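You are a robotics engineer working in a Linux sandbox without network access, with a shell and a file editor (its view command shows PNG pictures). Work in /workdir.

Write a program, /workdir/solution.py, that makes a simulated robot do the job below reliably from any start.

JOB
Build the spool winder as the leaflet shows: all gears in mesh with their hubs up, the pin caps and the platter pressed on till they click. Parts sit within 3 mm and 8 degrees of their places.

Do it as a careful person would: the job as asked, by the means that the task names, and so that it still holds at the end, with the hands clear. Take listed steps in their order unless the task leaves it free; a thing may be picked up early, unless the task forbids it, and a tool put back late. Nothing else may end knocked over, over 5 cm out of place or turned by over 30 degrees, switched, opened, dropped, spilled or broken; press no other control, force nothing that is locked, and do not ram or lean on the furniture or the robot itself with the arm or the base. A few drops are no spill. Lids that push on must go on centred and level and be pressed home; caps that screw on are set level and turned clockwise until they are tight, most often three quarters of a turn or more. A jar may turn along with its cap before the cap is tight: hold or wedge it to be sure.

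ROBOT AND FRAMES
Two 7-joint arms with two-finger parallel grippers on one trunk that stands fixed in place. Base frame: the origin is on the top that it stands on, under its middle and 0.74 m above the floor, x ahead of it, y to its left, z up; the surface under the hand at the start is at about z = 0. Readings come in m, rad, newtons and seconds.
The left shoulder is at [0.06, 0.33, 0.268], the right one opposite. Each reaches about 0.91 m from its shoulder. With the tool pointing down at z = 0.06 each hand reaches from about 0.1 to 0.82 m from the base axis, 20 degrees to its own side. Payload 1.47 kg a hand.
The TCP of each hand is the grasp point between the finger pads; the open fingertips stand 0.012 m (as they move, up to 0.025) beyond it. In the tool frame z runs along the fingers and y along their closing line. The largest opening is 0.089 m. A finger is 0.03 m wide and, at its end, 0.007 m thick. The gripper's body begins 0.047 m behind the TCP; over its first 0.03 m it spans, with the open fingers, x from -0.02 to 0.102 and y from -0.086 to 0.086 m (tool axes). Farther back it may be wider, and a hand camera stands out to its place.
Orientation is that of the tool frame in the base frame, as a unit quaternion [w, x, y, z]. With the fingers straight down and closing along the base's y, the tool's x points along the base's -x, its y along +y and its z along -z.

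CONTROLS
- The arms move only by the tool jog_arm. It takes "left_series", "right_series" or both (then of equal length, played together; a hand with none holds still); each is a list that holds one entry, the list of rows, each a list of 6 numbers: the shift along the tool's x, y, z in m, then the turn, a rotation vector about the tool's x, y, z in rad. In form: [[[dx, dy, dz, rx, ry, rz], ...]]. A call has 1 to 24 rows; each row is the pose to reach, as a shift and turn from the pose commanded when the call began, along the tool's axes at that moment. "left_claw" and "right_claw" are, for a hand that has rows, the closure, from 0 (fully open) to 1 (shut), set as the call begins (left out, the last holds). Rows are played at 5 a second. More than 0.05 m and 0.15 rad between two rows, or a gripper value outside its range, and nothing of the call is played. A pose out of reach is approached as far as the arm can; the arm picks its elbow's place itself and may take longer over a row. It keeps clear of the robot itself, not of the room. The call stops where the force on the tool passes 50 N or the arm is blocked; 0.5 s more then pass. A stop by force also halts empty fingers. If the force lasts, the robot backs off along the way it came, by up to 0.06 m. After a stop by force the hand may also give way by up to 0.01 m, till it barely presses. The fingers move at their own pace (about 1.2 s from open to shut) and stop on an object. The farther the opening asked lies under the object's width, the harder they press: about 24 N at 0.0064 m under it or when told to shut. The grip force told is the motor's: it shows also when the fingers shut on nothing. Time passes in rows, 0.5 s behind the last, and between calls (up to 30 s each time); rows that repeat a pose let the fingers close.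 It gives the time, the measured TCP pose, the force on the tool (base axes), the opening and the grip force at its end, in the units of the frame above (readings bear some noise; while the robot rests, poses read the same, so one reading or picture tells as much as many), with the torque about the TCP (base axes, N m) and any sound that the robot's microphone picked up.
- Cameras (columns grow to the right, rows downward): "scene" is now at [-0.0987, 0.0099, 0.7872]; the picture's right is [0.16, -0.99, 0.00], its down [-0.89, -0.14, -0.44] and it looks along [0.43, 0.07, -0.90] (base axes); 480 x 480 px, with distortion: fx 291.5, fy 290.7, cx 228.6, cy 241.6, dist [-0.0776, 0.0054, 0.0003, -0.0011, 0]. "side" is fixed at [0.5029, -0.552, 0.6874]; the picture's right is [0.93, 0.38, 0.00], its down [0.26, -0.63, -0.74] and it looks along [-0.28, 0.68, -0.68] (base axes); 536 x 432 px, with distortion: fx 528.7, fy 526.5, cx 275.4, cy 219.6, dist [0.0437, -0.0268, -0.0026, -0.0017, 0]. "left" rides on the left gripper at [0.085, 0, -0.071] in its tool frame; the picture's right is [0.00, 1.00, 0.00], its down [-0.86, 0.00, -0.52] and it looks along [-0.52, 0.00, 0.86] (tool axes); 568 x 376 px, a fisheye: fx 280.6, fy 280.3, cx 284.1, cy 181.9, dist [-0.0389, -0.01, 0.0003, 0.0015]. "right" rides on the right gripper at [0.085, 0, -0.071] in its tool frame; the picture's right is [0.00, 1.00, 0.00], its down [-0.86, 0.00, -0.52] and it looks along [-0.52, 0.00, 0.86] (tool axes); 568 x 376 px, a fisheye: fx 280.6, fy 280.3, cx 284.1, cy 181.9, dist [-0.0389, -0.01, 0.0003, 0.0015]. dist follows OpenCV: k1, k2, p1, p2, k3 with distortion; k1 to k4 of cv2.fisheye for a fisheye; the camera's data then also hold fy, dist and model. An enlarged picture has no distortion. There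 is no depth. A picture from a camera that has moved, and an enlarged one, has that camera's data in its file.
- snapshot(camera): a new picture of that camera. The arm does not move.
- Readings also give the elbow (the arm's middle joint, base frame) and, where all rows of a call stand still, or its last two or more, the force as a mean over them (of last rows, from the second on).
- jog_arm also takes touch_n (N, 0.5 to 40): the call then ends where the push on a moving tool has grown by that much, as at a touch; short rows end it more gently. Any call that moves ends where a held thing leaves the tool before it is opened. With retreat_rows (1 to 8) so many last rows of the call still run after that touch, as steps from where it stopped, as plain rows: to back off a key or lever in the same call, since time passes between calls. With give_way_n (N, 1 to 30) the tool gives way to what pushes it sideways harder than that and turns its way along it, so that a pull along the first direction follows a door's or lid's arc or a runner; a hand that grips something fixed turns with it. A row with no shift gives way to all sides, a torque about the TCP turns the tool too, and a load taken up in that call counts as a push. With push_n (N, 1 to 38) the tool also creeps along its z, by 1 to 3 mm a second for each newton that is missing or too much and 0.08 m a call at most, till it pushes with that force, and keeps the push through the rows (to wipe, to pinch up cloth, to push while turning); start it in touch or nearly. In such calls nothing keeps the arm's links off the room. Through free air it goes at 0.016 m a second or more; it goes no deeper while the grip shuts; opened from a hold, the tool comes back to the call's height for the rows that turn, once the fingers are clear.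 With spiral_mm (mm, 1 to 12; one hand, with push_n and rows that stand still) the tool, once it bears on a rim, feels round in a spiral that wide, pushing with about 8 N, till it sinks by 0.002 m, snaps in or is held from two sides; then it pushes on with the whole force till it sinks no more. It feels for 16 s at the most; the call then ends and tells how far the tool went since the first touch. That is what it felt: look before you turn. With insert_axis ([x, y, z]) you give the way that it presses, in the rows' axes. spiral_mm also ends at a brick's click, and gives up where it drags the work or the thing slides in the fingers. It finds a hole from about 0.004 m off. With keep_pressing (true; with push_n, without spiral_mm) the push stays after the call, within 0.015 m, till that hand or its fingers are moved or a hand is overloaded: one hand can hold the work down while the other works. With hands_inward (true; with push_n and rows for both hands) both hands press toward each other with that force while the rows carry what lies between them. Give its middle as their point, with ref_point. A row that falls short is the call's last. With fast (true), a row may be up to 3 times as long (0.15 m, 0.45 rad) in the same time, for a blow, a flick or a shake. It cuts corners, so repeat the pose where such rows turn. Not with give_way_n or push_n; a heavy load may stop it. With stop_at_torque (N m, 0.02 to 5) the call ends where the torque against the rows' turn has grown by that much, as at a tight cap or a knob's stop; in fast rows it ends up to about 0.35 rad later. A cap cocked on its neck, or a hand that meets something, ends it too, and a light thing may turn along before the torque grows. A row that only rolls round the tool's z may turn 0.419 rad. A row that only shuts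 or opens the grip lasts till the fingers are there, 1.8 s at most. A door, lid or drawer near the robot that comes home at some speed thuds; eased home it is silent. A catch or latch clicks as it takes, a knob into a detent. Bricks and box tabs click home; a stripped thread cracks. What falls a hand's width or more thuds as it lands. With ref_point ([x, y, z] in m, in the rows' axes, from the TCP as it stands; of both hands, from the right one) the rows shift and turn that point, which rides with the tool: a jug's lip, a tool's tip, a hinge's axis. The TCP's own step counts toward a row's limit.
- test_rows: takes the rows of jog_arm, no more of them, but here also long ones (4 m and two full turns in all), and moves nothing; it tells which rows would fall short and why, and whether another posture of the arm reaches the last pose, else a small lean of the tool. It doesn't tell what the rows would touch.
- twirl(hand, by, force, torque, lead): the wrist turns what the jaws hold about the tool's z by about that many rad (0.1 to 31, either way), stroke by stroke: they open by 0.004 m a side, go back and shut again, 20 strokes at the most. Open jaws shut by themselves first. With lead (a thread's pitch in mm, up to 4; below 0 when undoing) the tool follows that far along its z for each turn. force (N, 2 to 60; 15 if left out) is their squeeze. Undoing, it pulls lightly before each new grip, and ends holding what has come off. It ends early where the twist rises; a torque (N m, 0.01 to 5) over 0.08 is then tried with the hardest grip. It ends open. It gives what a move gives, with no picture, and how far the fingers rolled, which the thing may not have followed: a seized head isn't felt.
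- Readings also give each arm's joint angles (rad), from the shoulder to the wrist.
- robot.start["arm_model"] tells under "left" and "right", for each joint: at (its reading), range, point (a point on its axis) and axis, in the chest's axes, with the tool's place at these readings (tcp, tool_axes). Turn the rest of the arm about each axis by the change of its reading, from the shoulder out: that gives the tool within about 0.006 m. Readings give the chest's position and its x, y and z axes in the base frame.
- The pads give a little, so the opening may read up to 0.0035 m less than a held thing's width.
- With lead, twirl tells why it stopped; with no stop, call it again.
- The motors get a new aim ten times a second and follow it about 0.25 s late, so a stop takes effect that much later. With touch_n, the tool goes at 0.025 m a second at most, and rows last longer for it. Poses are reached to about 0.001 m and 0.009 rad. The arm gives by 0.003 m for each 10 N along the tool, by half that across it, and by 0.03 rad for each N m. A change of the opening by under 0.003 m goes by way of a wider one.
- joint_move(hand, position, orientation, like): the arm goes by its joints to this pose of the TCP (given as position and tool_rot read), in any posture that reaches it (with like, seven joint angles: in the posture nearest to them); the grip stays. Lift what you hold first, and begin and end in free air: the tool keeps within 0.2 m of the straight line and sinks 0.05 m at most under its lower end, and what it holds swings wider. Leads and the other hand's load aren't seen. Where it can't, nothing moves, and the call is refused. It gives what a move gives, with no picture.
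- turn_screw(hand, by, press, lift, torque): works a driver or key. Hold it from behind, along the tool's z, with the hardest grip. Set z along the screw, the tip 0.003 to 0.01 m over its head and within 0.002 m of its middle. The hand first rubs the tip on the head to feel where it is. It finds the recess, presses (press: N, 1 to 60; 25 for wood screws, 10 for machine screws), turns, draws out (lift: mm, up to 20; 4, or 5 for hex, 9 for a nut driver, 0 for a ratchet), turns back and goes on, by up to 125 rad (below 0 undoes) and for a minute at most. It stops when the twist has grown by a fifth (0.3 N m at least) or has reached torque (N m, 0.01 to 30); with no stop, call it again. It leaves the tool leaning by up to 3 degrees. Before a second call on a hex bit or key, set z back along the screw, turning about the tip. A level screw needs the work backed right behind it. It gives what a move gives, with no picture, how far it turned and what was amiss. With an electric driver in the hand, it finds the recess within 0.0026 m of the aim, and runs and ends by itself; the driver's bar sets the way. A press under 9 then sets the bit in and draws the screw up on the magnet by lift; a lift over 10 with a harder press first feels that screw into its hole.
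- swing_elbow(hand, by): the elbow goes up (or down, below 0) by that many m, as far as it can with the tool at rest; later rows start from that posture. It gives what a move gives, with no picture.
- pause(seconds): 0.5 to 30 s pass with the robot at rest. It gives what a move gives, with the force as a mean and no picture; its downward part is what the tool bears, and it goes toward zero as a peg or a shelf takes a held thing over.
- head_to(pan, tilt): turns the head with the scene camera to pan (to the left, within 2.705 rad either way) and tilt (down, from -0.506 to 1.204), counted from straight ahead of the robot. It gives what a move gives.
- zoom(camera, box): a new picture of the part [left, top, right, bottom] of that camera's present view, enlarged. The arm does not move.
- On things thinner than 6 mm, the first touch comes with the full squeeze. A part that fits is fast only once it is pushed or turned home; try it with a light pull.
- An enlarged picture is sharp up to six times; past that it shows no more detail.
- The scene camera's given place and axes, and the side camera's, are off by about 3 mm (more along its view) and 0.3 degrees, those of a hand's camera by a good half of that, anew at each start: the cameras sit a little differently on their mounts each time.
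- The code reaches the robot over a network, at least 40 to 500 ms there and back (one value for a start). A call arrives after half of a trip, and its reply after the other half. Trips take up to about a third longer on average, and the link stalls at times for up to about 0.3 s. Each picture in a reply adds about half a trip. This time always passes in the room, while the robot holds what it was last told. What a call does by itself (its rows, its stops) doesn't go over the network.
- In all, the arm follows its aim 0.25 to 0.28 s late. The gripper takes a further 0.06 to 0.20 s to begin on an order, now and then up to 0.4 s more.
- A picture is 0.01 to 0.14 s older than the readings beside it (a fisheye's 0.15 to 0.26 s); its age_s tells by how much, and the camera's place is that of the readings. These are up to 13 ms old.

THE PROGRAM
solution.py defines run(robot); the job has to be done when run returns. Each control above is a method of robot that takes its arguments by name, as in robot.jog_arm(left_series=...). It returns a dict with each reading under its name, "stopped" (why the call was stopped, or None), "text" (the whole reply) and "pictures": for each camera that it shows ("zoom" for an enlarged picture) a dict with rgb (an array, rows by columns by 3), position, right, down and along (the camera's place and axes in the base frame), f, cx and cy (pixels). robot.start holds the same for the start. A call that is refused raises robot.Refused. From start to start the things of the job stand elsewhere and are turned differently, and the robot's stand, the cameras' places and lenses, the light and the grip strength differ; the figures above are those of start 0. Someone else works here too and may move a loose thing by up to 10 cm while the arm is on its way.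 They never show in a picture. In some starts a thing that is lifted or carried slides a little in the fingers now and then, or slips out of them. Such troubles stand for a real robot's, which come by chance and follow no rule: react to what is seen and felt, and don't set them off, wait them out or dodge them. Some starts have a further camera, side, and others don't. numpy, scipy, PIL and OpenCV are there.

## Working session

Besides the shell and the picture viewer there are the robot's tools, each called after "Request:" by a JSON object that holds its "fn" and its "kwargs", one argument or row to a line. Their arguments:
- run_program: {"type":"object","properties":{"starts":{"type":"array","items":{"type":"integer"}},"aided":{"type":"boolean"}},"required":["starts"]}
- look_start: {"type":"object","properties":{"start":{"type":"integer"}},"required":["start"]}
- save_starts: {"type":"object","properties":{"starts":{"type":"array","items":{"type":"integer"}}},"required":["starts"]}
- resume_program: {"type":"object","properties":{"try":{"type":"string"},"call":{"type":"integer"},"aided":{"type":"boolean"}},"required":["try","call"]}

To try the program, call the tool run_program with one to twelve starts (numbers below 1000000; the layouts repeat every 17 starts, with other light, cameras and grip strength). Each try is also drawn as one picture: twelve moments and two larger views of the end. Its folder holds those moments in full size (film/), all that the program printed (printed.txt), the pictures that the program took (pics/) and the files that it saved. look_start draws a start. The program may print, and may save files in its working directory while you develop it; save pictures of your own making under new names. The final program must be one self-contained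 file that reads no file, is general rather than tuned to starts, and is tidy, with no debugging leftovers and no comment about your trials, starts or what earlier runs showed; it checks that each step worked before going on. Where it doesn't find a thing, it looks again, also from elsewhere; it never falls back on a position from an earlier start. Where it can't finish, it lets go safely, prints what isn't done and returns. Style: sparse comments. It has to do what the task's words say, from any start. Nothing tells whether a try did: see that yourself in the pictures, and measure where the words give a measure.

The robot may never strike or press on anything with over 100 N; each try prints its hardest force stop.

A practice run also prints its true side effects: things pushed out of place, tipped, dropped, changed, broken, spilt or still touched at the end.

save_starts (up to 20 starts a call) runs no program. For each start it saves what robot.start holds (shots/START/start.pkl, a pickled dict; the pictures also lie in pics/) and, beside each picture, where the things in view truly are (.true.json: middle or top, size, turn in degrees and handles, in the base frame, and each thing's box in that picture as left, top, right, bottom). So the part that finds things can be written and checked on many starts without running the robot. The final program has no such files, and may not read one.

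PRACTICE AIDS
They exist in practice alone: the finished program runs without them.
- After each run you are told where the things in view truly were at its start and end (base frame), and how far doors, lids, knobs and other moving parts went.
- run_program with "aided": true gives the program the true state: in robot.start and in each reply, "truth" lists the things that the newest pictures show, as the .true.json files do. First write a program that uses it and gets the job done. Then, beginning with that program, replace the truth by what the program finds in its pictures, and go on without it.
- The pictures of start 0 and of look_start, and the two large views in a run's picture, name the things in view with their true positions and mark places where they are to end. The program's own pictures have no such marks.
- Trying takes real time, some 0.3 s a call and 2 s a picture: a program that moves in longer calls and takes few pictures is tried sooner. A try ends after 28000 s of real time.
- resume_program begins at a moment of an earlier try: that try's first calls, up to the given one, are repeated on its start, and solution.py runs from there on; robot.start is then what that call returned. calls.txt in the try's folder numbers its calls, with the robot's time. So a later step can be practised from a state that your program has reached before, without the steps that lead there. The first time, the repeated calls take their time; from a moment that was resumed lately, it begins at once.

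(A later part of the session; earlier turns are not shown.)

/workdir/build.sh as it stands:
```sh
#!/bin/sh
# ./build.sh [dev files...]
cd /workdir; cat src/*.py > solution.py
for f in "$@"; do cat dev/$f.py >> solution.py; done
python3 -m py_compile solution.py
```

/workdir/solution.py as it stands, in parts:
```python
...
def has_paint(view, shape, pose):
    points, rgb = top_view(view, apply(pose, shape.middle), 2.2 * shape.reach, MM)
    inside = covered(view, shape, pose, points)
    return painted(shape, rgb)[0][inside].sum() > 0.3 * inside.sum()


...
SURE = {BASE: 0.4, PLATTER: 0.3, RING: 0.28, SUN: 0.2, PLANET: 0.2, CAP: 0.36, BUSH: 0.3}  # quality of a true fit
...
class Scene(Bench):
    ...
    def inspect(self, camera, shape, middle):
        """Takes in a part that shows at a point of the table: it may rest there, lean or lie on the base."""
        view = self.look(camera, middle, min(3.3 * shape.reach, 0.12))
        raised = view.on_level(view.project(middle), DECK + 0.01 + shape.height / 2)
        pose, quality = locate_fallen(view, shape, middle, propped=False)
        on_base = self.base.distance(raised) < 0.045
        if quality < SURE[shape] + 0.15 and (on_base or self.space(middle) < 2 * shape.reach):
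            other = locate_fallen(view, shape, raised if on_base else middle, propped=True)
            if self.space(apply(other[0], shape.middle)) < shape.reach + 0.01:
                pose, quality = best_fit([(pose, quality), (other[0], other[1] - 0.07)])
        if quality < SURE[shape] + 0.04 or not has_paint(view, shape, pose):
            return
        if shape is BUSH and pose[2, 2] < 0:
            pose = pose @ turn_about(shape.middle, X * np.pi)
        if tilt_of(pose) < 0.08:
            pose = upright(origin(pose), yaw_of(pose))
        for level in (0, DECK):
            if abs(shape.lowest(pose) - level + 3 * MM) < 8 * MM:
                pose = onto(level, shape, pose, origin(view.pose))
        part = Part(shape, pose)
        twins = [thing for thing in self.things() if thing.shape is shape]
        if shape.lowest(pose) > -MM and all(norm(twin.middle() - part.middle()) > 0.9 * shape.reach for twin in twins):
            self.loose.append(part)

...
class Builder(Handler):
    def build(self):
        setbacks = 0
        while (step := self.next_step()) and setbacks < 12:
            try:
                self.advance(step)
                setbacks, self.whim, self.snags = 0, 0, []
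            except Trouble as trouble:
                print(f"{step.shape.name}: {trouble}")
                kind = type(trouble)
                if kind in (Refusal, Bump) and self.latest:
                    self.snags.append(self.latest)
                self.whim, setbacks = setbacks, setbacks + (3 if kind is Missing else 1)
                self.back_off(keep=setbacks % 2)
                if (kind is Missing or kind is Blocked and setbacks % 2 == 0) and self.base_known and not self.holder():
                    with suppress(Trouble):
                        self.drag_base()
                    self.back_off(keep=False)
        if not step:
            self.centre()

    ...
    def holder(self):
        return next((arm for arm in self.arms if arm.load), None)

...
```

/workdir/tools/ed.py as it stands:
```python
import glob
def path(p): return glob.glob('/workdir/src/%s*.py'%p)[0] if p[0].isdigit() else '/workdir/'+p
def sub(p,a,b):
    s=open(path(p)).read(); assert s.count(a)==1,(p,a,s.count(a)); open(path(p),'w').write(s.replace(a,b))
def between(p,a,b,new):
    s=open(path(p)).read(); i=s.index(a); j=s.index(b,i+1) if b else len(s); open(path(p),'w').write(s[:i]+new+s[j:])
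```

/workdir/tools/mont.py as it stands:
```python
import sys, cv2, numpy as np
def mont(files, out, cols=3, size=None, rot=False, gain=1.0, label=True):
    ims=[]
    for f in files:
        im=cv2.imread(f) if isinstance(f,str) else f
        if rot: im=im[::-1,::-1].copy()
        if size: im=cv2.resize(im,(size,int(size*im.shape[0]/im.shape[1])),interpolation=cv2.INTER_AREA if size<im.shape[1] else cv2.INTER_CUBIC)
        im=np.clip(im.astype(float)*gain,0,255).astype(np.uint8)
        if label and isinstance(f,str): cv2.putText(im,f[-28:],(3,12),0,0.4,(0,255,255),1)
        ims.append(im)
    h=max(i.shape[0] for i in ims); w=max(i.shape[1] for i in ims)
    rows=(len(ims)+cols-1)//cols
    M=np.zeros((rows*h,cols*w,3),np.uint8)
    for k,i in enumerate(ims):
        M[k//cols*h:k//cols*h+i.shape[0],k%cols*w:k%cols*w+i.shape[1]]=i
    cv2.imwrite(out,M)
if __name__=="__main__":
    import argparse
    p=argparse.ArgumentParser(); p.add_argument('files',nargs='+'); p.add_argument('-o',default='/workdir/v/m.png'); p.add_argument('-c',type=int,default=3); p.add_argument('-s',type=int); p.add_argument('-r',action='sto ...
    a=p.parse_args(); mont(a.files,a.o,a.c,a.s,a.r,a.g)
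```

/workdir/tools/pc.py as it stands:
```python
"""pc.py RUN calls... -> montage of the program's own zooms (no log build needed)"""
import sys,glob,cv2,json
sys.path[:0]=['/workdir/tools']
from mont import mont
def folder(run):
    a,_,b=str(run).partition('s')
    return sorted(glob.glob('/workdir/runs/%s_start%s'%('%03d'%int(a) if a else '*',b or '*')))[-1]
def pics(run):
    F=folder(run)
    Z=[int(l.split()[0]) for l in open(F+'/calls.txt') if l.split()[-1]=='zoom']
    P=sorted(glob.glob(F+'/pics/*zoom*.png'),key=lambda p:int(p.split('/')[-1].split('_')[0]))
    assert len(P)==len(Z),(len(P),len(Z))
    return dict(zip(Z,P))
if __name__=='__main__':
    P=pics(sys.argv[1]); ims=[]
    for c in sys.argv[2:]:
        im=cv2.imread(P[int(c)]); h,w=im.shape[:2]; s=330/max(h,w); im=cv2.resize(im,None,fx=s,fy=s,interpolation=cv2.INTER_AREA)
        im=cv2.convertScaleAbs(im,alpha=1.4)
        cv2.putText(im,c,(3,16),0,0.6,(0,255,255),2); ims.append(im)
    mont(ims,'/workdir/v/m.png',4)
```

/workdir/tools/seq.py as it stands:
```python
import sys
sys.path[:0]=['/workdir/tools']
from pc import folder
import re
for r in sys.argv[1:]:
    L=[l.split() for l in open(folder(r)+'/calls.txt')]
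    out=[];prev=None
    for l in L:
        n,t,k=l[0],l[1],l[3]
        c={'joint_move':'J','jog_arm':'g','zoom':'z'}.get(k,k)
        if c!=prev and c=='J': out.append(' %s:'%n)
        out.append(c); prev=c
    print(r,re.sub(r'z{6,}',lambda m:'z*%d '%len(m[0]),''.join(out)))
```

```bash
cd /workdir/tools && python3 - <<'E'
from ed import *
sub('60','''        if quality < SURE[shape] + 0.04 or not has_paint(view, shape, pose):
''','''        needed = SURE[shape] + 0.04 if shape.pitch else 0.44  # a lying cylinder half fits any strip of its width
        if quality < needed or not has_paint(view, shape, pose):
''')
sub('70','''                if (kind is Missing or kind is Blocked and setbacks % 2 == 0) and self.base_known and not self.holder():
''','''                base_in_way = kind is Missing or kind is Blocked and setbacks % 2 == 0
                if base_in_way and setbacks < 9 and self.base_known and not self.holder():
''')
E
cd .. && ./build.sh && awk 'length>120' solution.py | wc -l && diff -r src src_033; grep -nE "open\(|pickle|debug|trial|start [0-9]|truth" solution.py; md5sum solution.py
```

```text
0
diff -r src/60_survey.py src_033/60_survey.py
55,56c55,56
<         if self.base:  # the base comes first: once it is measured, what sits on it is not taken for a lost part
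<             places = [origin(self.base.pose), *places, *(tile + X * 0.2 for tile in TILES[::2])]
---
>         if self.base:
>             places.insert(-len(TILES), origin(self.base.pose))
89,90c89
<         needed = SURE[shape] + 0.04 if shape.pitch else 0.44  # a lying cylinder half fits any strip of its width
<         if quality < needed or not has_paint(view, shape, pose):
---
>         if quality < SURE[shape] + 0.04 or not has_paint(view, shape, pose):
diff -r src/65_handle.py src_033/65_handle.py
190d189
<         self.scan(arm.camera, origin(move @ planned), TILE, [BASE])
diff -r src/70_job.py src_033/70_job.py
72,73c72
<                 base_in_way = kind is Missing or kind is Blocked and setbacks % 2 == 0
<                 if base_in_way and setbacks < 9 and self.base_known and not self.holder():
---
>                 if (kind is Missing or kind is Blocked and setbacks % 2 == 0) and self.base_known and not self.holder():
422e4dd8b1c558a92ddfb2eb8649ccab  solution.py
```

Request:
{"fn": "run_program", "kwargs": {
  "starts": [179,180,181,182,183,184,185,186,187,188,189,190]
}}

```text
start 179: the program ran to its end; ended at 544 s after 319 calls; force stops 0; side effects: none; picture: runs/035_start179/film.png
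truly, at the start (base frame, m): winder base middle [0.351, 0.144, 0.041], turned -100.0 degrees; sun gear middle [0.329, 0.286, 0.01], turned 77.0 degrees; bronze bush middle [0.504, 0.136, 0.01], turned 106.0 degrees; planet gear middle [0.347, -0.103, 0.01], turned -34.0 degrees; bronze bush middle [0.311, 0.006, 0.01], turned 67.0 degrees; planet gear middle [0.143, 0.201, 0.01], turned 45.0 degrees; bronze bush middle [0.428, -0.105, 0.01], turned 71.0 degrees; planet gear middle [0.27, -0.135, 0.01], turned 18.0 degrees; ring gear middle [0.21, 0.382, 0.017], turned -68.0 degrees; pin cap middle [0.232, 0.043, 0.006], turned 99.0 degrees; pin cap middle [0.255, -0.043, 0.006], turned -173.0 degrees; pin cap middle [0.169, 0.116, 0.006], turned 84.0 degrees; spool platter middle [0.384, 0.41, 0.024], turned 149.0 degrees; radio module middle [0.403, -0.282, 0.019], turned -96.0 degrees; spool winder leaflet middle [0.646, 0.161, 0.133], turned -91.0 degrees; relay middle [0.403, -0.339, 0.012], turned -83.0 degrees
truly, at the end (base frame, m): winder base middle [0.351, 0.144, 0.041], turned -100.0 degrees; sun gear middle [0.356, 0.143, 0.064], turned 37.0 degrees; bronze bush middle [0.346, 0.171, 0.064], turned -38.0 degrees; planet gear middle [0.337, 0.12, 0.064], turned 107.0 degrees; bronze bush middle [0.337, 0.12, 0.064], turned 152.0 degrees; planet gear middle [0.346, 0.171, 0.064], turned -45.0 degrees; bronze bush middle [0.386, 0.138, 0.064], turned 24.0 degrees; planet gear middle [0.385, 0.138, 0.064], turned 76.0 degrees; ring gear middle [0.357, 0.143, 0.071], turned -56.0 degrees; pin cap middle [0.386, 0.138, 0.08], turned -179.0 degrees; pin cap middle [0.337, 0.12, 0.08], turned -64.0 degrees; pin cap middle [0.346, 0.171, 0.08], turned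 13.0 degrees; spool platter middle [0.357, 0.143, 0.106], turned 80.0 degrees
planet gear: the planet gear is no longer where it was

start 180: the program ran to its end; ended at 617 s after 334 calls; force stops 0; side effects: none; picture: runs/035_start180/film.png
truly, at the start (base frame, m): winder base middle [0.416, 0.176, 0.041], turned -169.0 degrees; sun gear middle [0.175, 0.247, 0.01], turned -98.0 degrees; bronze bush middle [0.239, -0.076, 0.01], turned 171.0 degrees; planet gear middle [0.284, -0.17, 0.01], turned 39.0 degrees; bronze bush middle [0.116, 0.026, 0.01], turned -168.0 degrees; planet gear middle [0.46, 0.051, 0.01], turned -177.0 degrees; bronze bush middle [0.27, 0.058, 0.01], turned -146.0 degrees; planet gear middle [0.361, -0.025, 0.01], turned 118.0 degrees; ring gear middle [0.193, 0.416, 0.017], turned 29.0 degrees; pin cap middle [0.312, 0.067, 0.006], turned 85.0 degrees; pin cap middle [0.245, 0.102, 0.006], turned -100.0 degrees; pin cap middle [0.169, -0.04, 0.006], turned -112.0 degrees; spool platter middle [0.363, 0.378, 0.024], turned 99.0 degrees; radio module middle [0.403, -0.282, 0.019], turned -96.0 degrees; spool winder leaflet middle [0.652, 0.109, 0.133], turned -90.0 degrees; relay middle [0.403, -0.339, 0.012], turned -83.0 degrees
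truly, at the end (base frame, m): winder base middle [0.416, 0.177, 0.041], turned -169.0 degrees; sun gear middle [0.418, 0.172, 0.064], turned -126.0 degrees; bronze bush middle [0.423, 0.143, 0.064], turned 152.0 degrees; planet gear middle [0.439, 0.191, 0.064], turned -137.0 degrees; bronze bush middle [0.44, 0.191, 0.064], turned -126.0 degrees; planet gear middle [0.389, 0.182, 0.064], turned 45.0 degrees; bronze bush middle [0.389, 0.181, 0.064], turned 176.0 degrees; planet gear middle [0.423, 0.143, 0.064], turned -167.0 degrees; ring gear middle [0.418, 0.172, 0.071], turned 47.0 degrees; pin cap middle [0.423, 0.142, 0.08], turned 5.0 degrees; pin cap middle [0.44, 0.191, 0.08], turned -178.0 degrees; pin cap middle [0.389, 0.181, 0.08], turned 36.0 degrees; spool platter middle [0.418, 0.172, 0.106], turned 11.0 degrees
bush: the bush is no longer where it was

start 181: the program ran to its end; ended at 513 s after 290 calls; force stops 0; side effects: none; picture: runs/035_start181/film.png
truly, at the start (base frame, m): winder base middle [0.314, 0.171, 0.041], turned 89.0 degrees; sun gear middle [0.171, 0.241, 0.01], turned -162.0 degrees; bronze bush middle [0.316, 0.031, 0.01], turned -164.0 degrees; planet gear middle [0.451, 0.185, 0.01], turned -77.0 degrees; bronze bush middle [0.408, 0.128, 0.01], turned -88.0 degrees; planet gear middle [0.452, 0.027, 0.01], turned -140.0 degrees; bronze bush middle [0.112, 0.059, 0.01], turned 177.0 degrees; planet gear middle [0.342, -0.147, 0.01], turned 72.0 degrees; ring gear middle [0.243, 0.399, 0.017], turned 9.0 degrees; pin cap middle [0.409, -0.145, 0.006], turned -97.0 degrees; pin cap middle [0.506, 0.189, 0.006], turned 162.0 degrees; pin cap middle [0.461, 0.136, 0.006], turned -49.0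 degrees; spool platter middle [0.402, 0.396, 0.024], turned 96.0 degrees; spool winder leaflet middle [0.641, 0.195, 0.133], turned -93.0 degrees; radio module middle [0.403, -0.282, 0.019], turned -96.0 degrees
truly, at the end (base frame, m): winder base middle [0.315, 0.173, 0.041], turned 89.0 degrees; sun gear middle [0.309, 0.173, 0.064], turned -106.0 degrees; bronze bush middle [0.324, 0.146, 0.064], turned -86.0 degrees; planet gear middle [0.325, 0.198, 0.064], turned -154.0 degrees; bronze bush middle [0.28, 0.173, 0.064], turned -90.0 degrees; planet gear middle [0.324, 0.146, 0.064], turned -59.0 degrees; bronze bush middle [0.325, 0.199, 0.064], turned -169.0 degrees; planet gear middle [0.28, 0.173, 0.064], turned 121.0 degrees; ring gear middle [0.309, 0.172, 0.071], turned -6.0 degrees; pin cap middle [0.324, 0.146, 0.08], turned -6.0 degrees; pin cap middle [0.28, 0.173, 0.08], turned 160.0 degrees; pin cap middle [0.325, 0.198, 0.08], turned -96.0 degrees; spool platter middle [0.309, 0.172, 0.106], turned 89.0 degrees

start 182: the program ran to its end; ended at 476 s after 348 calls; force stops 0; side effects: none; picture: runs/035_start182/film.png
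truly, at the start (base frame, m): winder base middle [0.202, 0.055, 0.041], turned 104.0 degrees; sun gear middle [0.36, 0.06, 0.01], turned 131.0 degrees; bronze bush middle [0.302, -0.173, 0.01], turned 135.0 degrees; planet gear middle [0.143, -0.121, 0.01], turned 140.0 degrees; bronze bush middle [0.402, -0.083, 0.01], turned 150.0 degrees; planet gear middle [0.394, -0.004, 0.01], turned 14.0 degrees; bronze bush middle [0.317, -0.204, 0.01], turned -32.0 degrees; planet gear middle [0.25, -0.118, 0.01], turned -93.0 degrees; ring gear middle [0.181, 0.218, 0.017], turned -8.0 degrees; pin cap middle [0.257, -0.243, 0.006], turned 41.0 degrees; pin cap middle [0.461, -0.181, 0.006], turned -169.0 degrees; pin cap middle [0.297, -0.069, 0.006], turned -41.0 degrees; spool platter middle [0.371, 0.346, 0.024], turned 123.0 degrees; spool winder leaflet middle [0.596, 0.075, 0.133], turned -90.0 degrees; radio module middle [0.353, -0.332, 0.019], turned -96.0 degrees; relay middle [0.353, -0.389, 0.012], turned -83.0 degrees
truly, at the end (base frame, m): winder base middle [0.201, 0.055, 0.041], turned 104.0 degrees; sun gear middle [0.197, 0.053, 0.064], turned 87.0 degrees; bronze bush middle [0.205, 0.082, 0.064], turned 179.0 degrees; planet gear middle [0.167, 0.046, 0.064], turned 48.0 degrees; bronze bush middle [0.218, 0.032, 0.064], turned -46.0 degrees; planet gear middle [0.218, 0.033, 0.064], turned -70.0 degrees; bronze bush middle [0.167, 0.046, 0.064], turned -124.0 degrees; planet gear middle [0.205, 0.081, 0.064], turned 48.0 degrees; ring gear middle [0.197, 0.054, 0.071], turned 21.0 degrees; pin cap middle [0.167, 0.046, 0.08], turned -51.0 degrees; pin cap middle [0.217, 0.032, 0.08], turned -110.0 degrees; pin cap middle [0.205, 0.082, 0.08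], turned -42.0 degrees; spool platter middle [0.197, 0.054, 0.106], turned 44.0 degrees
bush: the bush is no longer where it was

start 183: the program ran to its end; ended at 565 s after 353 calls; force stops 0; side effects: none; picture: runs/035_start183/film.png
truly, at the start (base frame, m): winder base middle [0.286, 0.236, 0.041], turned 46.0 degrees; sun gear middle [0.423, 0.312, 0.01], turned -92.0 degrees; bronze bush middle [0.402, 0.06, 0.01], turned -41.0 degrees; planet gear middle [0.265, -0.03, 0.01], turned -169.0 degrees; bronze bush middle [0.319, 0.109, 0.01], turned 1.0 degrees; planet gear middle [0.033, 0.13, 0.01], turned 143.0 degrees; bronze bush middle [0.512, 0.019, 0.01], turned 3.0 degrees; planet gear middle [0.37, 0.373, 0.01], turned -99.0 degrees; ring gear middle [0.176, 0.449, 0.017], turned 122.0 degrees; pin cap middle [0.363, 0.083, 0.006], turned 126.0 degrees; pin cap middle [0.474, 0.446, 0.006], turned -87.0 degrees; pin cap middle [0.478, 0.188, 0.006], turned -72.0 degrees; spool platter middle [0.373, 0.516, 0.024], turned 9.0 degrees; spool winder leaflet middle [0.632, 0.296, 0.133], turned -90.0 degrees; radio module middle [0.403, -0.182, 0.019], turned -96.0 degrees
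truly, at the end (base frame, m): winder base middle [0.286, 0.237, 0.041], turned 46.0 degrees; sun gear middle [0.282, 0.24, 0.064], turned -83.0 degrees; bronze bush middle [0.311, 0.249, 0.064], turned 6.0 degrees; planet gear middle [0.312, 0.249, 0.064], turned -76.0 degrees; bronze bush middle [0.26, 0.261, 0.064], turned 15.0 degrees; planet gear middle [0.26, 0.26, 0.064], turned -80.0 degrees; bronze bush middle [0.275, 0.21, 0.064], turned -10.0 degrees; planet gear middle [0.276, 0.211, 0.064], turned 105.0 degrees; ring gear middle [0.283, 0.241, 0.071], turned 121.0 degrees; pin cap middle [0.275, 0.211, 0.08], turned 129.0 degrees; pin cap middle [0.261, 0.261, 0.08], turned 154.0 degrees; pin cap middle [0.311, 0.248, 0.08], turned 19.0 degrees; spool platter middle [0.283, 0.241, 0.106], turned -73.0 degrees

start 184: the program ran to its end; ended at 448 s after 336 calls; force stops 0; side effects: none; picture: runs/035_start184/film.png
truly, at the start (base frame, m): winder base middle [0.388, 0.145, 0.041], turned 33.0 degrees; sun gear middle [0.098, 0.008, 0.01], turned 115.0 degrees; bronze bush middle [0.253, -0.098, 0.01], turned -126.0 degrees; planet gear middle [0.25, 0.089, 0.01], turned -56.0 degrees; bronze bush middle [0.302, -0.002, 0.01], turned -158.0 degrees; planet gear middle [0.158, 0.081, 0.01], turned 140.0 degrees; bronze bush middle [0.216, -0.094, 0.01], turned -22.0 degrees; planet gear middle [0.193, -0.016, 0.01], turned -136.0 degrees; ring gear middle [0.188, 0.223, 0.017], turned 50.0 degrees; pin cap middle [0.392, -0.077, 0.006], turned -10.0 degrees; pin cap middle [0.444, -0.033, 0.006], turned 7.0 degrees; pin cap middle [0.29, -0.099, 0.006], turned -1.0 degrees; spool platter middle [0.388, 0.423,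 0.024], turned 44.0 degrees; spool winder leaflet middle [0.652, 0.173, 0.133], turned -90.0 degrees; radio module middle [0.403, -0.282, 0.019], turned -96.0 degrees
truly, at the end (base frame, m): winder base middle [0.388, 0.145, 0.041], turned 33.0 degrees; sun gear middle [0.386, 0.149, 0.064], turned 108.0 degrees; bronze bush middle [0.369, 0.174, 0.064], turned 177.0 degrees; planet gear middle [0.372, 0.123, 0.064], turned -56.0 degrees; bronze bush middle [0.372, 0.122, 0.064], turned -153.0 degrees; planet gear middle [0.369, 0.174, 0.064], turned 31.0 degrees; bronze bush middle [0.416, 0.151, 0.064], turned 147.0 degrees; planet gear middle [0.416, 0.151, 0.064], turned -27.0 degrees; ring gear middle [0.385, 0.149, 0.071], turned -52.0 degrees; pin cap middle [0.369, 0.174, 0.08], turned 67.0 degrees; pin cap middle [0.372, 0.122, 0.08], turned 27.0 degrees; pin cap middle [0.415, 0.151, 0.08], turned 63.0 degrees; spool platter middle [0.385, 0.149, 0.106], turned -27.0 degrees

start 185: the program ran to its end; ended at 464 s after 325 calls; force stops 0; side effects: none; picture: runs/035_start185/film.png
truly, at the start (base frame, m): winder base middle [0.203, 0.172, 0.041], turned -149.0 degrees; sun gear middle [0.309, -0.049, 0.01], turned -27.0 degrees; bronze bush middle [0.514, -0.114, 0.01], turned -14.0 degrees; planet gear middle [0.475, -0.028, 0.01], turned 114.0 degrees; bronze bush middle [0.297, 0.03, 0.01], turned -13.0 degrees; planet gear middle [0.435, 0.066, 0.01], turned -37.0 degrees; bronze bush middle [0.224, -0.022, 0.01], turned 148.0 degrees; planet gear middle [0.351, -0.183, 0.01], turned -3.0 degrees; ring gear middle [0.209, 0.371, 0.017], turned 121.0 degrees; pin cap middle [0.355, 0.099, 0.006], turned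 41.0 degrees; pin cap middle [0.231, 0.019, 0.006], turned -138.0 degrees; pin cap middle [0.153, -0.047, 0.006], turned 26.0 degrees; spool platter middle [0.424, 0.368, 0.024], turned 140.0 degrees; spool winder leaflet middle [0.642, 0.161, 0.133], turned -90.0 degrees; radio module middle [0.403, -0.282, 0.019], turned -96.0 degrees
truly, at the end (base frame, m): winder base middle [0.203, 0.173, 0.041], turned -149.0 degrees; sun gear middle [0.206, 0.168, 0.064], turned -12.0 degrees; bronze bush middle [0.222, 0.143, 0.064], turned -60.0 degrees; planet gear middle [0.176, 0.168, 0.064], turned 177.0 degrees; bronze bush middle [0.176, 0.167, 0.064], turned 49.0 degrees; planet gear middle [0.222, 0.143, 0.064], turned -120.0 degrees; bronze bush middle [0.221, 0.195, 0.064], turned 133.0 degrees; planet gear middle [0.221, 0.195, 0.064], turned 120.0 degrees; ring gear middle [0.206, 0.169, 0.071], turned 75.0 degrees; pin cap middle [0.222, 0.143, 0.08], turned -2.0 degrees; pin cap middle [0.176, 0.168, 0.08], turned 104.0 degrees; pin cap middle [0.22, 0.195, 0.08], turned 47.0 degrees; spool platter middle [0.206, 0.169, 0.106], turned 31.0 degrees
platter: the platter slipped out of the fingers

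start 186: the program ran to its end; ended at 458 s after 325 calls; force stops 0; side effects: none; picture: runs/035_start186/film.png
truly, at the start (base frame, m): winder base middle [0.288, 0.14, 0.041], turned 18.0 degrees; sun gear middle [0.466, 0.079, 0.01], turned 102.0 degrees; bronze bush middle [0.422, 0.195, 0.01], turned -122.0 degrees; planet gear middle [0.475, 0.163, 0.01], turned -12.0 degrees; bronze bush middle [0.41, 0.144, 0.01], turned -54.0 degrees; planet gear middle [0.428, -0.18, 0.01], turned 21.0 degrees; bronze bush middle [0.224, -0.169, 0.01], turned 110.0 degrees; planet gear middle [0.127, -0.031, 0.01], turned 74.0 degrees; ring gear middle [0.196, 0.424, 0.017], turned 100.0 degrees; pin cap middle [0.354, 0.284, 0.006], turned -135.0 degrees; pin cap middle [0.333, -0.057, 0.006], turned 124.0 degrees; pin cap middle [0.422, -0.092, 0.006], turned -107.0 degrees; spool platter middle [0.386, 0.397, 0.024], turned -122.0 degrees; spool winder leaflet middle [0.634, 0.123, 0.133], turned -91.0 degrees; radio module middle [0.403, -0.282, 0.019], turned -96.0 degrees; relay middle [0.403, -0.339, 0.012], turned -83.0 degrees
truly, at the end (base frame, m): winder base middle [0.288, 0.14, 0.041], turned 18.0 degrees; sun gear middle [0.287, 0.146, 0.064], turned 94.0 degrees; bronze bush middle [0.267, 0.123, 0.064], turned -74.0 degrees; planet gear middle [0.267, 0.123, 0.064], turned 110.0 degrees; bronze bush middle [0.316, 0.139, 0.064], turned -95.0 degrees; planet gear middle [0.316, 0.14, 0.064], turned -41.0 degrees; bronze bush middle [0.278, 0.174, 0.064], turned -64.0 degrees; planet gear middle [0.278, 0.174, 0.064], turned -161.0 degrees; ring gear middle [0.288, 0.145, 0.071], turned -7.0 degrees; pin cap middle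 [0.278, 0.174, 0.08], turned 93.0 degrees; pin cap middle [0.316, 0.139, 0.08], turned 83.0 degrees; pin cap middle [0.267, 0.123, 0.08], turned -134.0 degrees; spool platter middle [0.288, 0.145, 0.106], turned -162.0 degrees
ring gear: the ring gear is no longer where it was

start 187: the program ran to its end; ended at 612 s after 367 calls; force stops 0; side effects: none; picture: runs/035_start187/film.png
truly, at the start (base frame, m): winder base middle [0.309, 0.028, 0.041], turned 131.0 degrees; sun gear middle [0.227, -0.131, 0.01], turned 107.0 degrees; bronze bush middle [0.146, -0.238, 0.01], turned -35.0 degrees; planet gear middle [0.451, 0.047, 0.01], turned -19.0 degrees; bronze bush middle [0.118, 0.001, 0.01], turned -107.0 degrees; planet gear middle [0.233, -0.227, 0.01], turned 93.0 degrees; bronze bush middle [0.227, 0.208, 0.01], turned 23.0 degrees; planet gear middle [0.365, -0.154, 0.01], turned -165.0 degrees; ring gear middle [0.132, 0.212, 0.017], turned 8.0 degrees; pin cap middle [0.129, -0.043, 0.006], turned -74.0 degrees; pin cap middle [0.181, -0.032, 0.006], turned 52.0 degrees; pin cap middle [0.412, 0.158, 0.006], turned 168.0 degrees; spool platter middle [0.365, 0.301, 0.024], turned -1.0 degrees; spool winder leaflet middle [0.592, 0.111, 0.133], turned -90.0 degrees; radio module middle [0.353, -0.332, 0.019], turned -96.0 degrees
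truly, at the end (base frame, m): winder base middle [0.309, 0.028, 0.041], turned 131.0 degrees; sun gear middle [0.306, 0.025, 0.064], turned 65.0 degrees; bronze bush middle [0.283, 0.004, 0.064], turned -10.0 degrees; planet gear middle [0.299, 0.054, 0.064], turned 9.0 degrees; bronze bush middle [0.299, 0.054, 0.064], turned -10.0 degrees; planet gear middle [0.333, 0.014, 0.064], turned -36.0 degrees; bronze bush middle [0.334, 0.015, 0.064], turned -18.0 degrees; planet gear middle [0.284, 0.004, 0.064], turned -139.0 degrees; ring gear middle [0.306, 0.025, 0.071], turned -22.0 degrees; pin cap middle [0.3, 0.054, 0.08], turned -137.0 degrees; pin cap middle [0.334, 0.015, 0.08], turned -28.0 degrees; pin cap middle [0.283, 0.005, 0.08], turned 152.0 degrees; spool platter middle [0.306, 0.025, 0.106], turned 11.0 degrees
bush: the bush is no longer where it was

start 188: the program ran to its end; ended at 541 s after 371 calls; force stops 0; side effects: none; picture: runs/035_start188/film.png
truly, at the start (base frame, m): winder base middle [0.377, 0.386, 0.041], turned 5.0 degrees; sun gear middle [0.414, 0.105, 0.01], turned 70.0 degrees; bronze bush middle [0.392, 0.181, 0.01], turned 150.0 degrees; planet gear middle [0.112, 0.121, 0.01], turned -112.0 degrees; bronze bush middle [0.21, 0.322, 0.01], turned 104.0 degrees; planet gear middle [0.495, 0.34, 0.01], turned 22.0 degrees; bronze bush middle [0.212, 0.354, 0.01], turned 127.0 degrees; planet gear middle [0.456, 0.233, 0.01], turned 5.0 degrees; ring gear middle [0.165, 0.486, 0.017], turned -38.0 degrees; pin cap middle [0.173, 0.212, 0.006], turned -63.0 degrees; pin cap middle [0.31, 0.147, 0.006], turned -5.0 degrees; pin cap middle [0.279, 0.096, 0.006], turned 142.0 degrees; spool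 platter middle [0.369, 0.588, 0.024], turned -61.0 degrees; radio module middle [0.403, -0.082, 0.019], turned -96.0 degrees; spool winder leaflet middle [0.637, 0.314, 0.133], turned -92.0 degrees; relay middle [0.403, -0.139, 0.012], turned -83.0 degrees
truly, at the end (base frame, m): winder base middle [0.377, 0.385, 0.041], turned 5.0 degrees; sun gear middle [0.377, 0.39, 0.064], turned 48.0 degrees; bronze bush middle [0.404, 0.378, 0.064], turned -131.0 degrees; planet gear middle [0.352, 0.373, 0.064], turned -56.0 degrees; bronze bush middle [0.352, 0.373, 0.064], turned 95.0 degrees; planet gear middle [0.375, 0.42, 0.064], turned -119.0 degrees; bronze bush middle [0.375, 0.42, 0.064], turned 131.0 degrees; planet gear middle [0.404, 0.378, 0.064], turned 98.0 degrees; ring gear middle [0.378, 0.391, 0.071], turned 39.0 degrees; pin cap middle [0.352, 0.373, 0.08], turned 31.0 degrees; pin cap middle [0.374, 0.42, 0.08], turned -15.0 degrees; pin cap middle [0.404, 0.377, 0.08], turned -169.0 degrees; spool platter middle [0.378, 0.391, 0.106], turned -115.0 degrees
sun gear: the sun gear is no longer where it was

start 189: the program ran to its end; ended at 510 s after 309 calls; force stops 0; side effects: none; picture: runs/035_start189/film.png
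truly, at the start (base frame, m): winder base middle [0.289, 0.177, 0.041], turned -178.0 degrees; sun gear middle [0.252, -0.09, 0.01], turned -147.0 degrees; bronze bush middle [0.216, -0.041, 0.01], turned -75.0 degrees; planet gear middle [0.405, -0.178, 0.01], turned -16.0 degrees; bronze bush middle [0.372, 0.037, 0.01], turned -81.0 degrees; planet gear middle [0.162, 0.177, 0.01], turned 7.0 degrees; bronze bush middle [0.588, -0.086, 0.01], turned -6.0 degrees; planet gear middle [0.431, 0.008, 0.01], turned 7.0 degrees; ring gear middle [0.219, 0.37, 0.017], turned 126.0 degrees; pin cap middle [0.419, 0.073, 0.006], turned 53.0 degrees; pin cap middle [0.357, -0.083, 0.006], turned 104.0 degrees; pin cap middle [0.224, 0.063, 0.006], turned -67.0 degrees; spool platter middle [0.38, 0.367, 0.024], turned -169.0 degrees; spool winder leaflet middle [0.636, 0.156, 0.133], turned -88.0 degrees; radio module middle [0.403, -0.282, 0.019], turned -96.0 degrees; relay middle [0.403, -0.339, 0.012], turned -83.0 degrees
truly, at the end (base frame, m): winder base middle [0.289, 0.178, 0.041], turned -178.0 degrees; sun gear middle [0.289, 0.173, 0.064], turned -73.0 degrees; bronze bush middle [0.315, 0.189, 0.064], turned -132.0 degrees; planet gear middle [0.315, 0.189, 0.064], turned -60.0 degrees; bronze bush middle [0.29, 0.142, 0.064], turned -138.0 degrees; planet gear middle [0.263, 0.186, 0.064], turned -27.0 degrees; bronze bush middle [0.263, 0.186, 0.064], turned 90.0 degrees; planet gear middle [0.291, 0.142, 0.064], turned 156.0 degrees; ring gear middle [0.29, 0.172, 0.071], turned 178.0 degrees; pin cap middle [0.315, 0.189, 0.08], turned -4.0 degrees; pin cap middle [0.29, 0.143, 0.08], turned 76.0 degrees; pin cap middle [0.263, 0.187, 0.08],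 turned -18.0 degrees; spool platter middle [0.29, 0.172, 0.106], turned -177.0 degrees
planet gear: the planet gear is no longer where it was

start 190: the program ran to its end; ended at 578 s after 358 calls; force stops 0; side effects: none; picture: runs/035_start190/film.png
truly, at the start (base frame, m): winder base middle [0.145, -0.087, 0.041], turned 172.0 degrees; sun gear middle [0.575, -0.157, 0.01], turned -114.0 degrees; bronze bush middle [0.393, 0.054, 0.01], turned -136.0 degrees; planet gear middle [0.335, 0.203, 0.01], turned -61.0 degrees; bronze bush middle [0.235, 0.116, 0.01], turned 161.0 degrees; planet gear middle [0.395, -0.214, 0.01], turned -137.0 degrees; bronze bush middle [0.241, -0.265, 0.01], turned -67.0 degrees; planet gear middle [0.325, -0.019, 0.01], turned -161.0 degrees; ring gear middle [0.274, 0.346, 0.017], turned 145.0 degrees; pin cap middle [0.379, 0.091, 0.006], turned -35.0 degrees; pin cap middle [0.433, 0.065, 0.006], turned -35.0 degrees; pin cap middle [0.452, 0.006, 0.006], turned -146.0 degrees; spool platter middle [0.444, 0.323, 0.024], turned 162.0 degrees; radio module middle [0.403, -0.332, 0.019], turned -96.0 degrees; spool winder leaflet middle [0.647, 0.106, 0.133], turned -88.0 degrees; relay middle [0.403, -0.389, 0.012], turned -83.0 degrees
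truly, at the end (base frame, m): winder base middle [0.145, -0.087, 0.041], turned 172.0 degrees; sun gear middle [0.144, -0.092, 0.064], turned 7.0 degrees; bronze bush middle [0.139, -0.122, 0.064], turned 38.0 degrees; planet gear middle [0.121, -0.073, 0.064], turned -159.0 degrees; bronze bush middle [0.121, -0.073, 0.064], turned 51.0 degrees; planet gear middle [0.172, -0.082, 0.064], turned 138.0 degrees; bronze bush middle [0.172, -0.081, 0.064], turned 28.0 degrees; planet gear middle [0.139, -0.122, 0.064], turned -130.0 degrees; ring gear middle [0.144, -0.093, 0.071], turned 105.0 degrees; pin cap middle [0.12, -0.074, 0.08], turned -95.0 degrees; pin cap middle [0.14, -0.122, 0.08], turned 17.0 degrees; pin cap middle [0.172, -0.081, 0.08], turned 116.0 degrees; spool platter middle [0.144, -0.093, 0.106], turned 111.0 degrees
bush: the bush is no longer where it was
planet gear: the left arm declines the way
pin cap: the pin cap does not sit in the fingers as it did
pin cap: the pin cap does not sit in the fingers as it did
```

```bash
cd /workdir; cp -r src src_035; cmp solution.py runs/035_start190/solution.py && echo same; python3 tools/seq.py 35s185 35s190 | sed -E 's/^(35s[0-9]+).* (2[0-9][0-9]:.{230,})$/\1 \2/'
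```

```text
same
35s185  1:JJz*25  28:JJzgzggzg 37:Jzzgzzgggggz 49:Jzgzggzg 57:Jzzgzzgggggz 69:Jzgzggzg 77:Jzzgzzgggggz 89:Jzgzggzg 97:Jzzgzzgggggz 109:Jzgzggzg 117:Jzzgzzgggggz 129:Jzgzggzg 137:Jzzgzzgggggz 149:Jzgzggzg 157:JJzzgzzggggzzgggggz 176:JJzgzggzg 185:Jzzgzzgggggggz 199:Jzgzggzg 207:Jzzgzzggggggggz 222:Jzgzggzg 230:JJzzgzzgggggggz 245:JJzgzggzg 254:JJJzzgzzggggggz 269:JJzgzggzggggg 282:Jzz 285:Jzgzggzg 293:JJJJJJJzzgzzgggggz 311:JJJJJJJJJJzz 323:JJJ
35s190 201:JJzgzggzg 210:Jzzgzzggggggggz 225:Jzgzggzg 233:Jzzgzzggggggggz 248:JJJzgzggzg 258:Jz 260:Jz 262:Jggggg 268:Jzz 271:Jzgzggzg 279:Jzzgzzggggggggz 294:JJJzgzggzg 304:JJzzgzzgggzzggggzzgggggz 328:Jzgzggzg 336:Jzzgzzgggggz 348:Jzz 351:JJJJJJ
```

View /workdir/runs/035_start185/film.png

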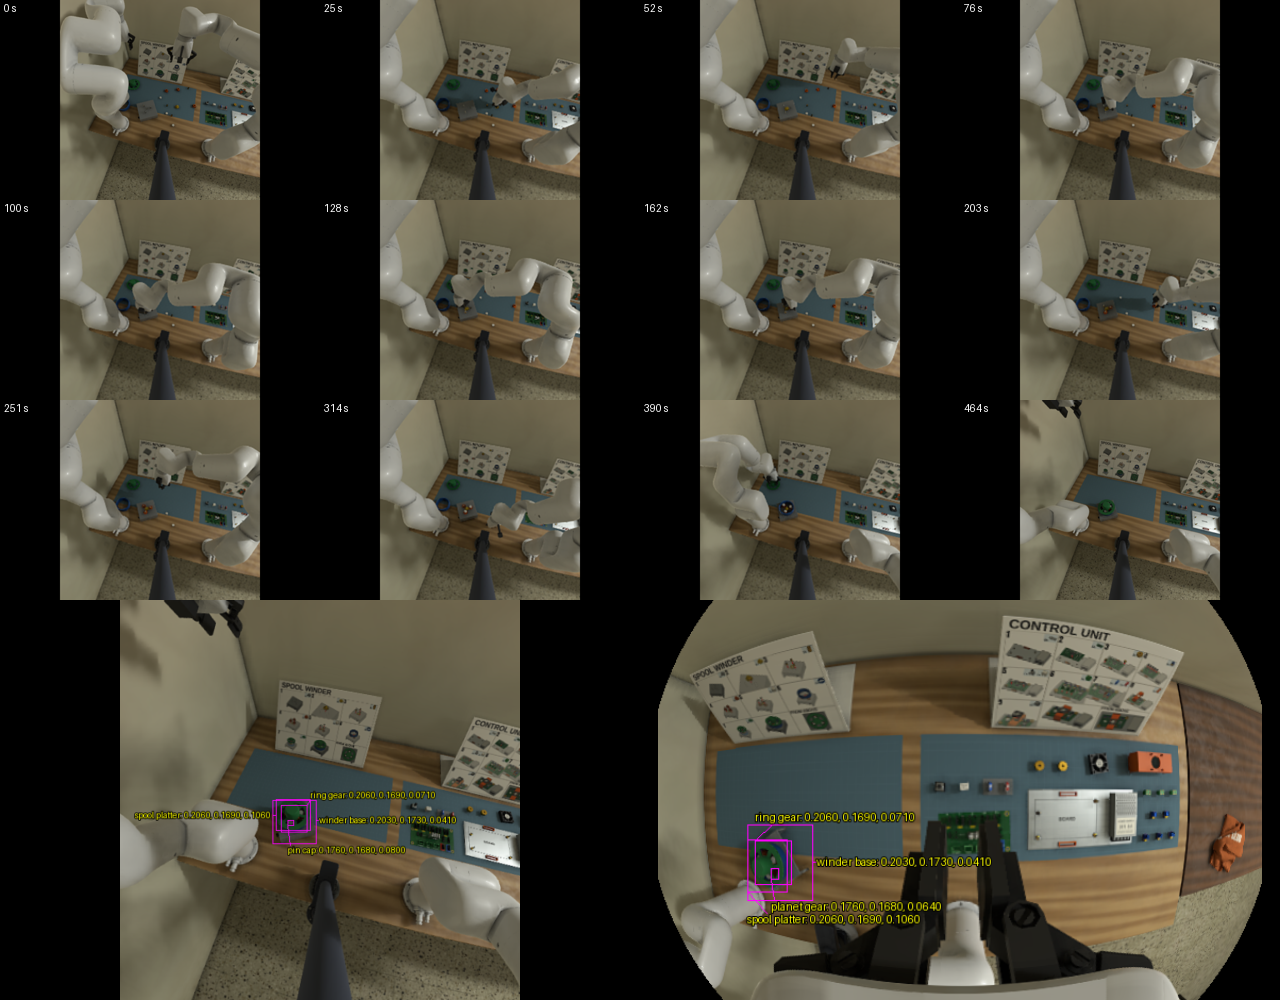

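```bash
cd /workdir && python3 tools/pc.py 35s190 256 259 270 350; python3 -m py_compile solution.py && md5sum solution.py && wc -l solution.py && grep -n "#" solution.py | grep -v -- "-----"
```

```text
422e4dd8b1c558a92ddfb2eb8649ccab  solution.py
1665 solution.py
345:        if tilt_of(pose) > 0.2:  # rims that show edge-on fall on one line, which is to count once
495:REARMOST = -0.12  # joint_move does not take an elbow behind this
766:         BUSH: (15, 120, 0.3, 1), CAP: (0, 360, 0, 0.3)}  # ranges of hue and saturation
926:        # Until the room is seen, the arms stay high and within their own width.
1031:SURE = {BASE: 0.4, PLATTER: 0.3, RING: 0.28, SUN: 0.2, PLANET: 0.2, CAP: 0.36, BUSH: 0.3}  # quality of a true fit
1032:ROUGH = 16 * MM  # how far off a place may be that was seen from afar
1045:        self.fall, self.doubts = None, []  # where a part last fell, and where parts were sought in vain
1082:        if self.base:  # the base comes first: once it is measured, what sits on it is not taken for a lost part
1116:        needed = SURE[shape] + 0.04 if shape.pitch else 0.44  # a lying cylinder half fits any strip of its width
1232:ROOMY, SLACK = 12 * MM, 5 * MM  # how much wider than a part the fingers open to take it and to let it go
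1233:AWKWARD = 12  # the cost of a stance from which a detour is better
1235:LEAN_BACK = 0.62  # as far as the hand can lean toward its camera over the table
1236:PINCHES = [(0.8, 10), (0.6, 10), (0.3, 11), (0, 11), (0, 0), (0, -11), (-0.3, -11), (-0.55, -10)]  # lean, mm off middle
1423:Step = namedtuple("Step", "shape seats entry")  # entry: the height at which the part meets what guides it
1426:HOME = 3 * MM  # how near to its seat a part counts as on
1583:        for nudge in np.outer([0, 0, MM, -MM], arm.aim[:3, 0]):  # pictures are least sure along the line of sight
```

View /workdir/v/m.png

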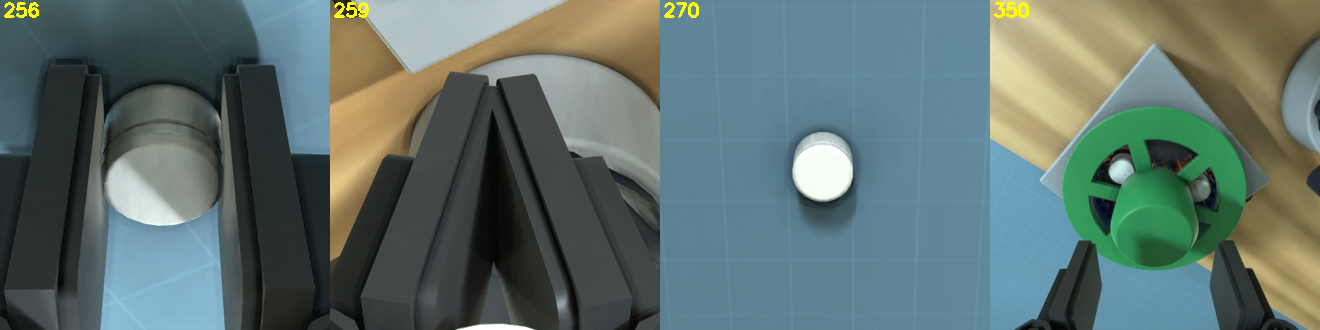

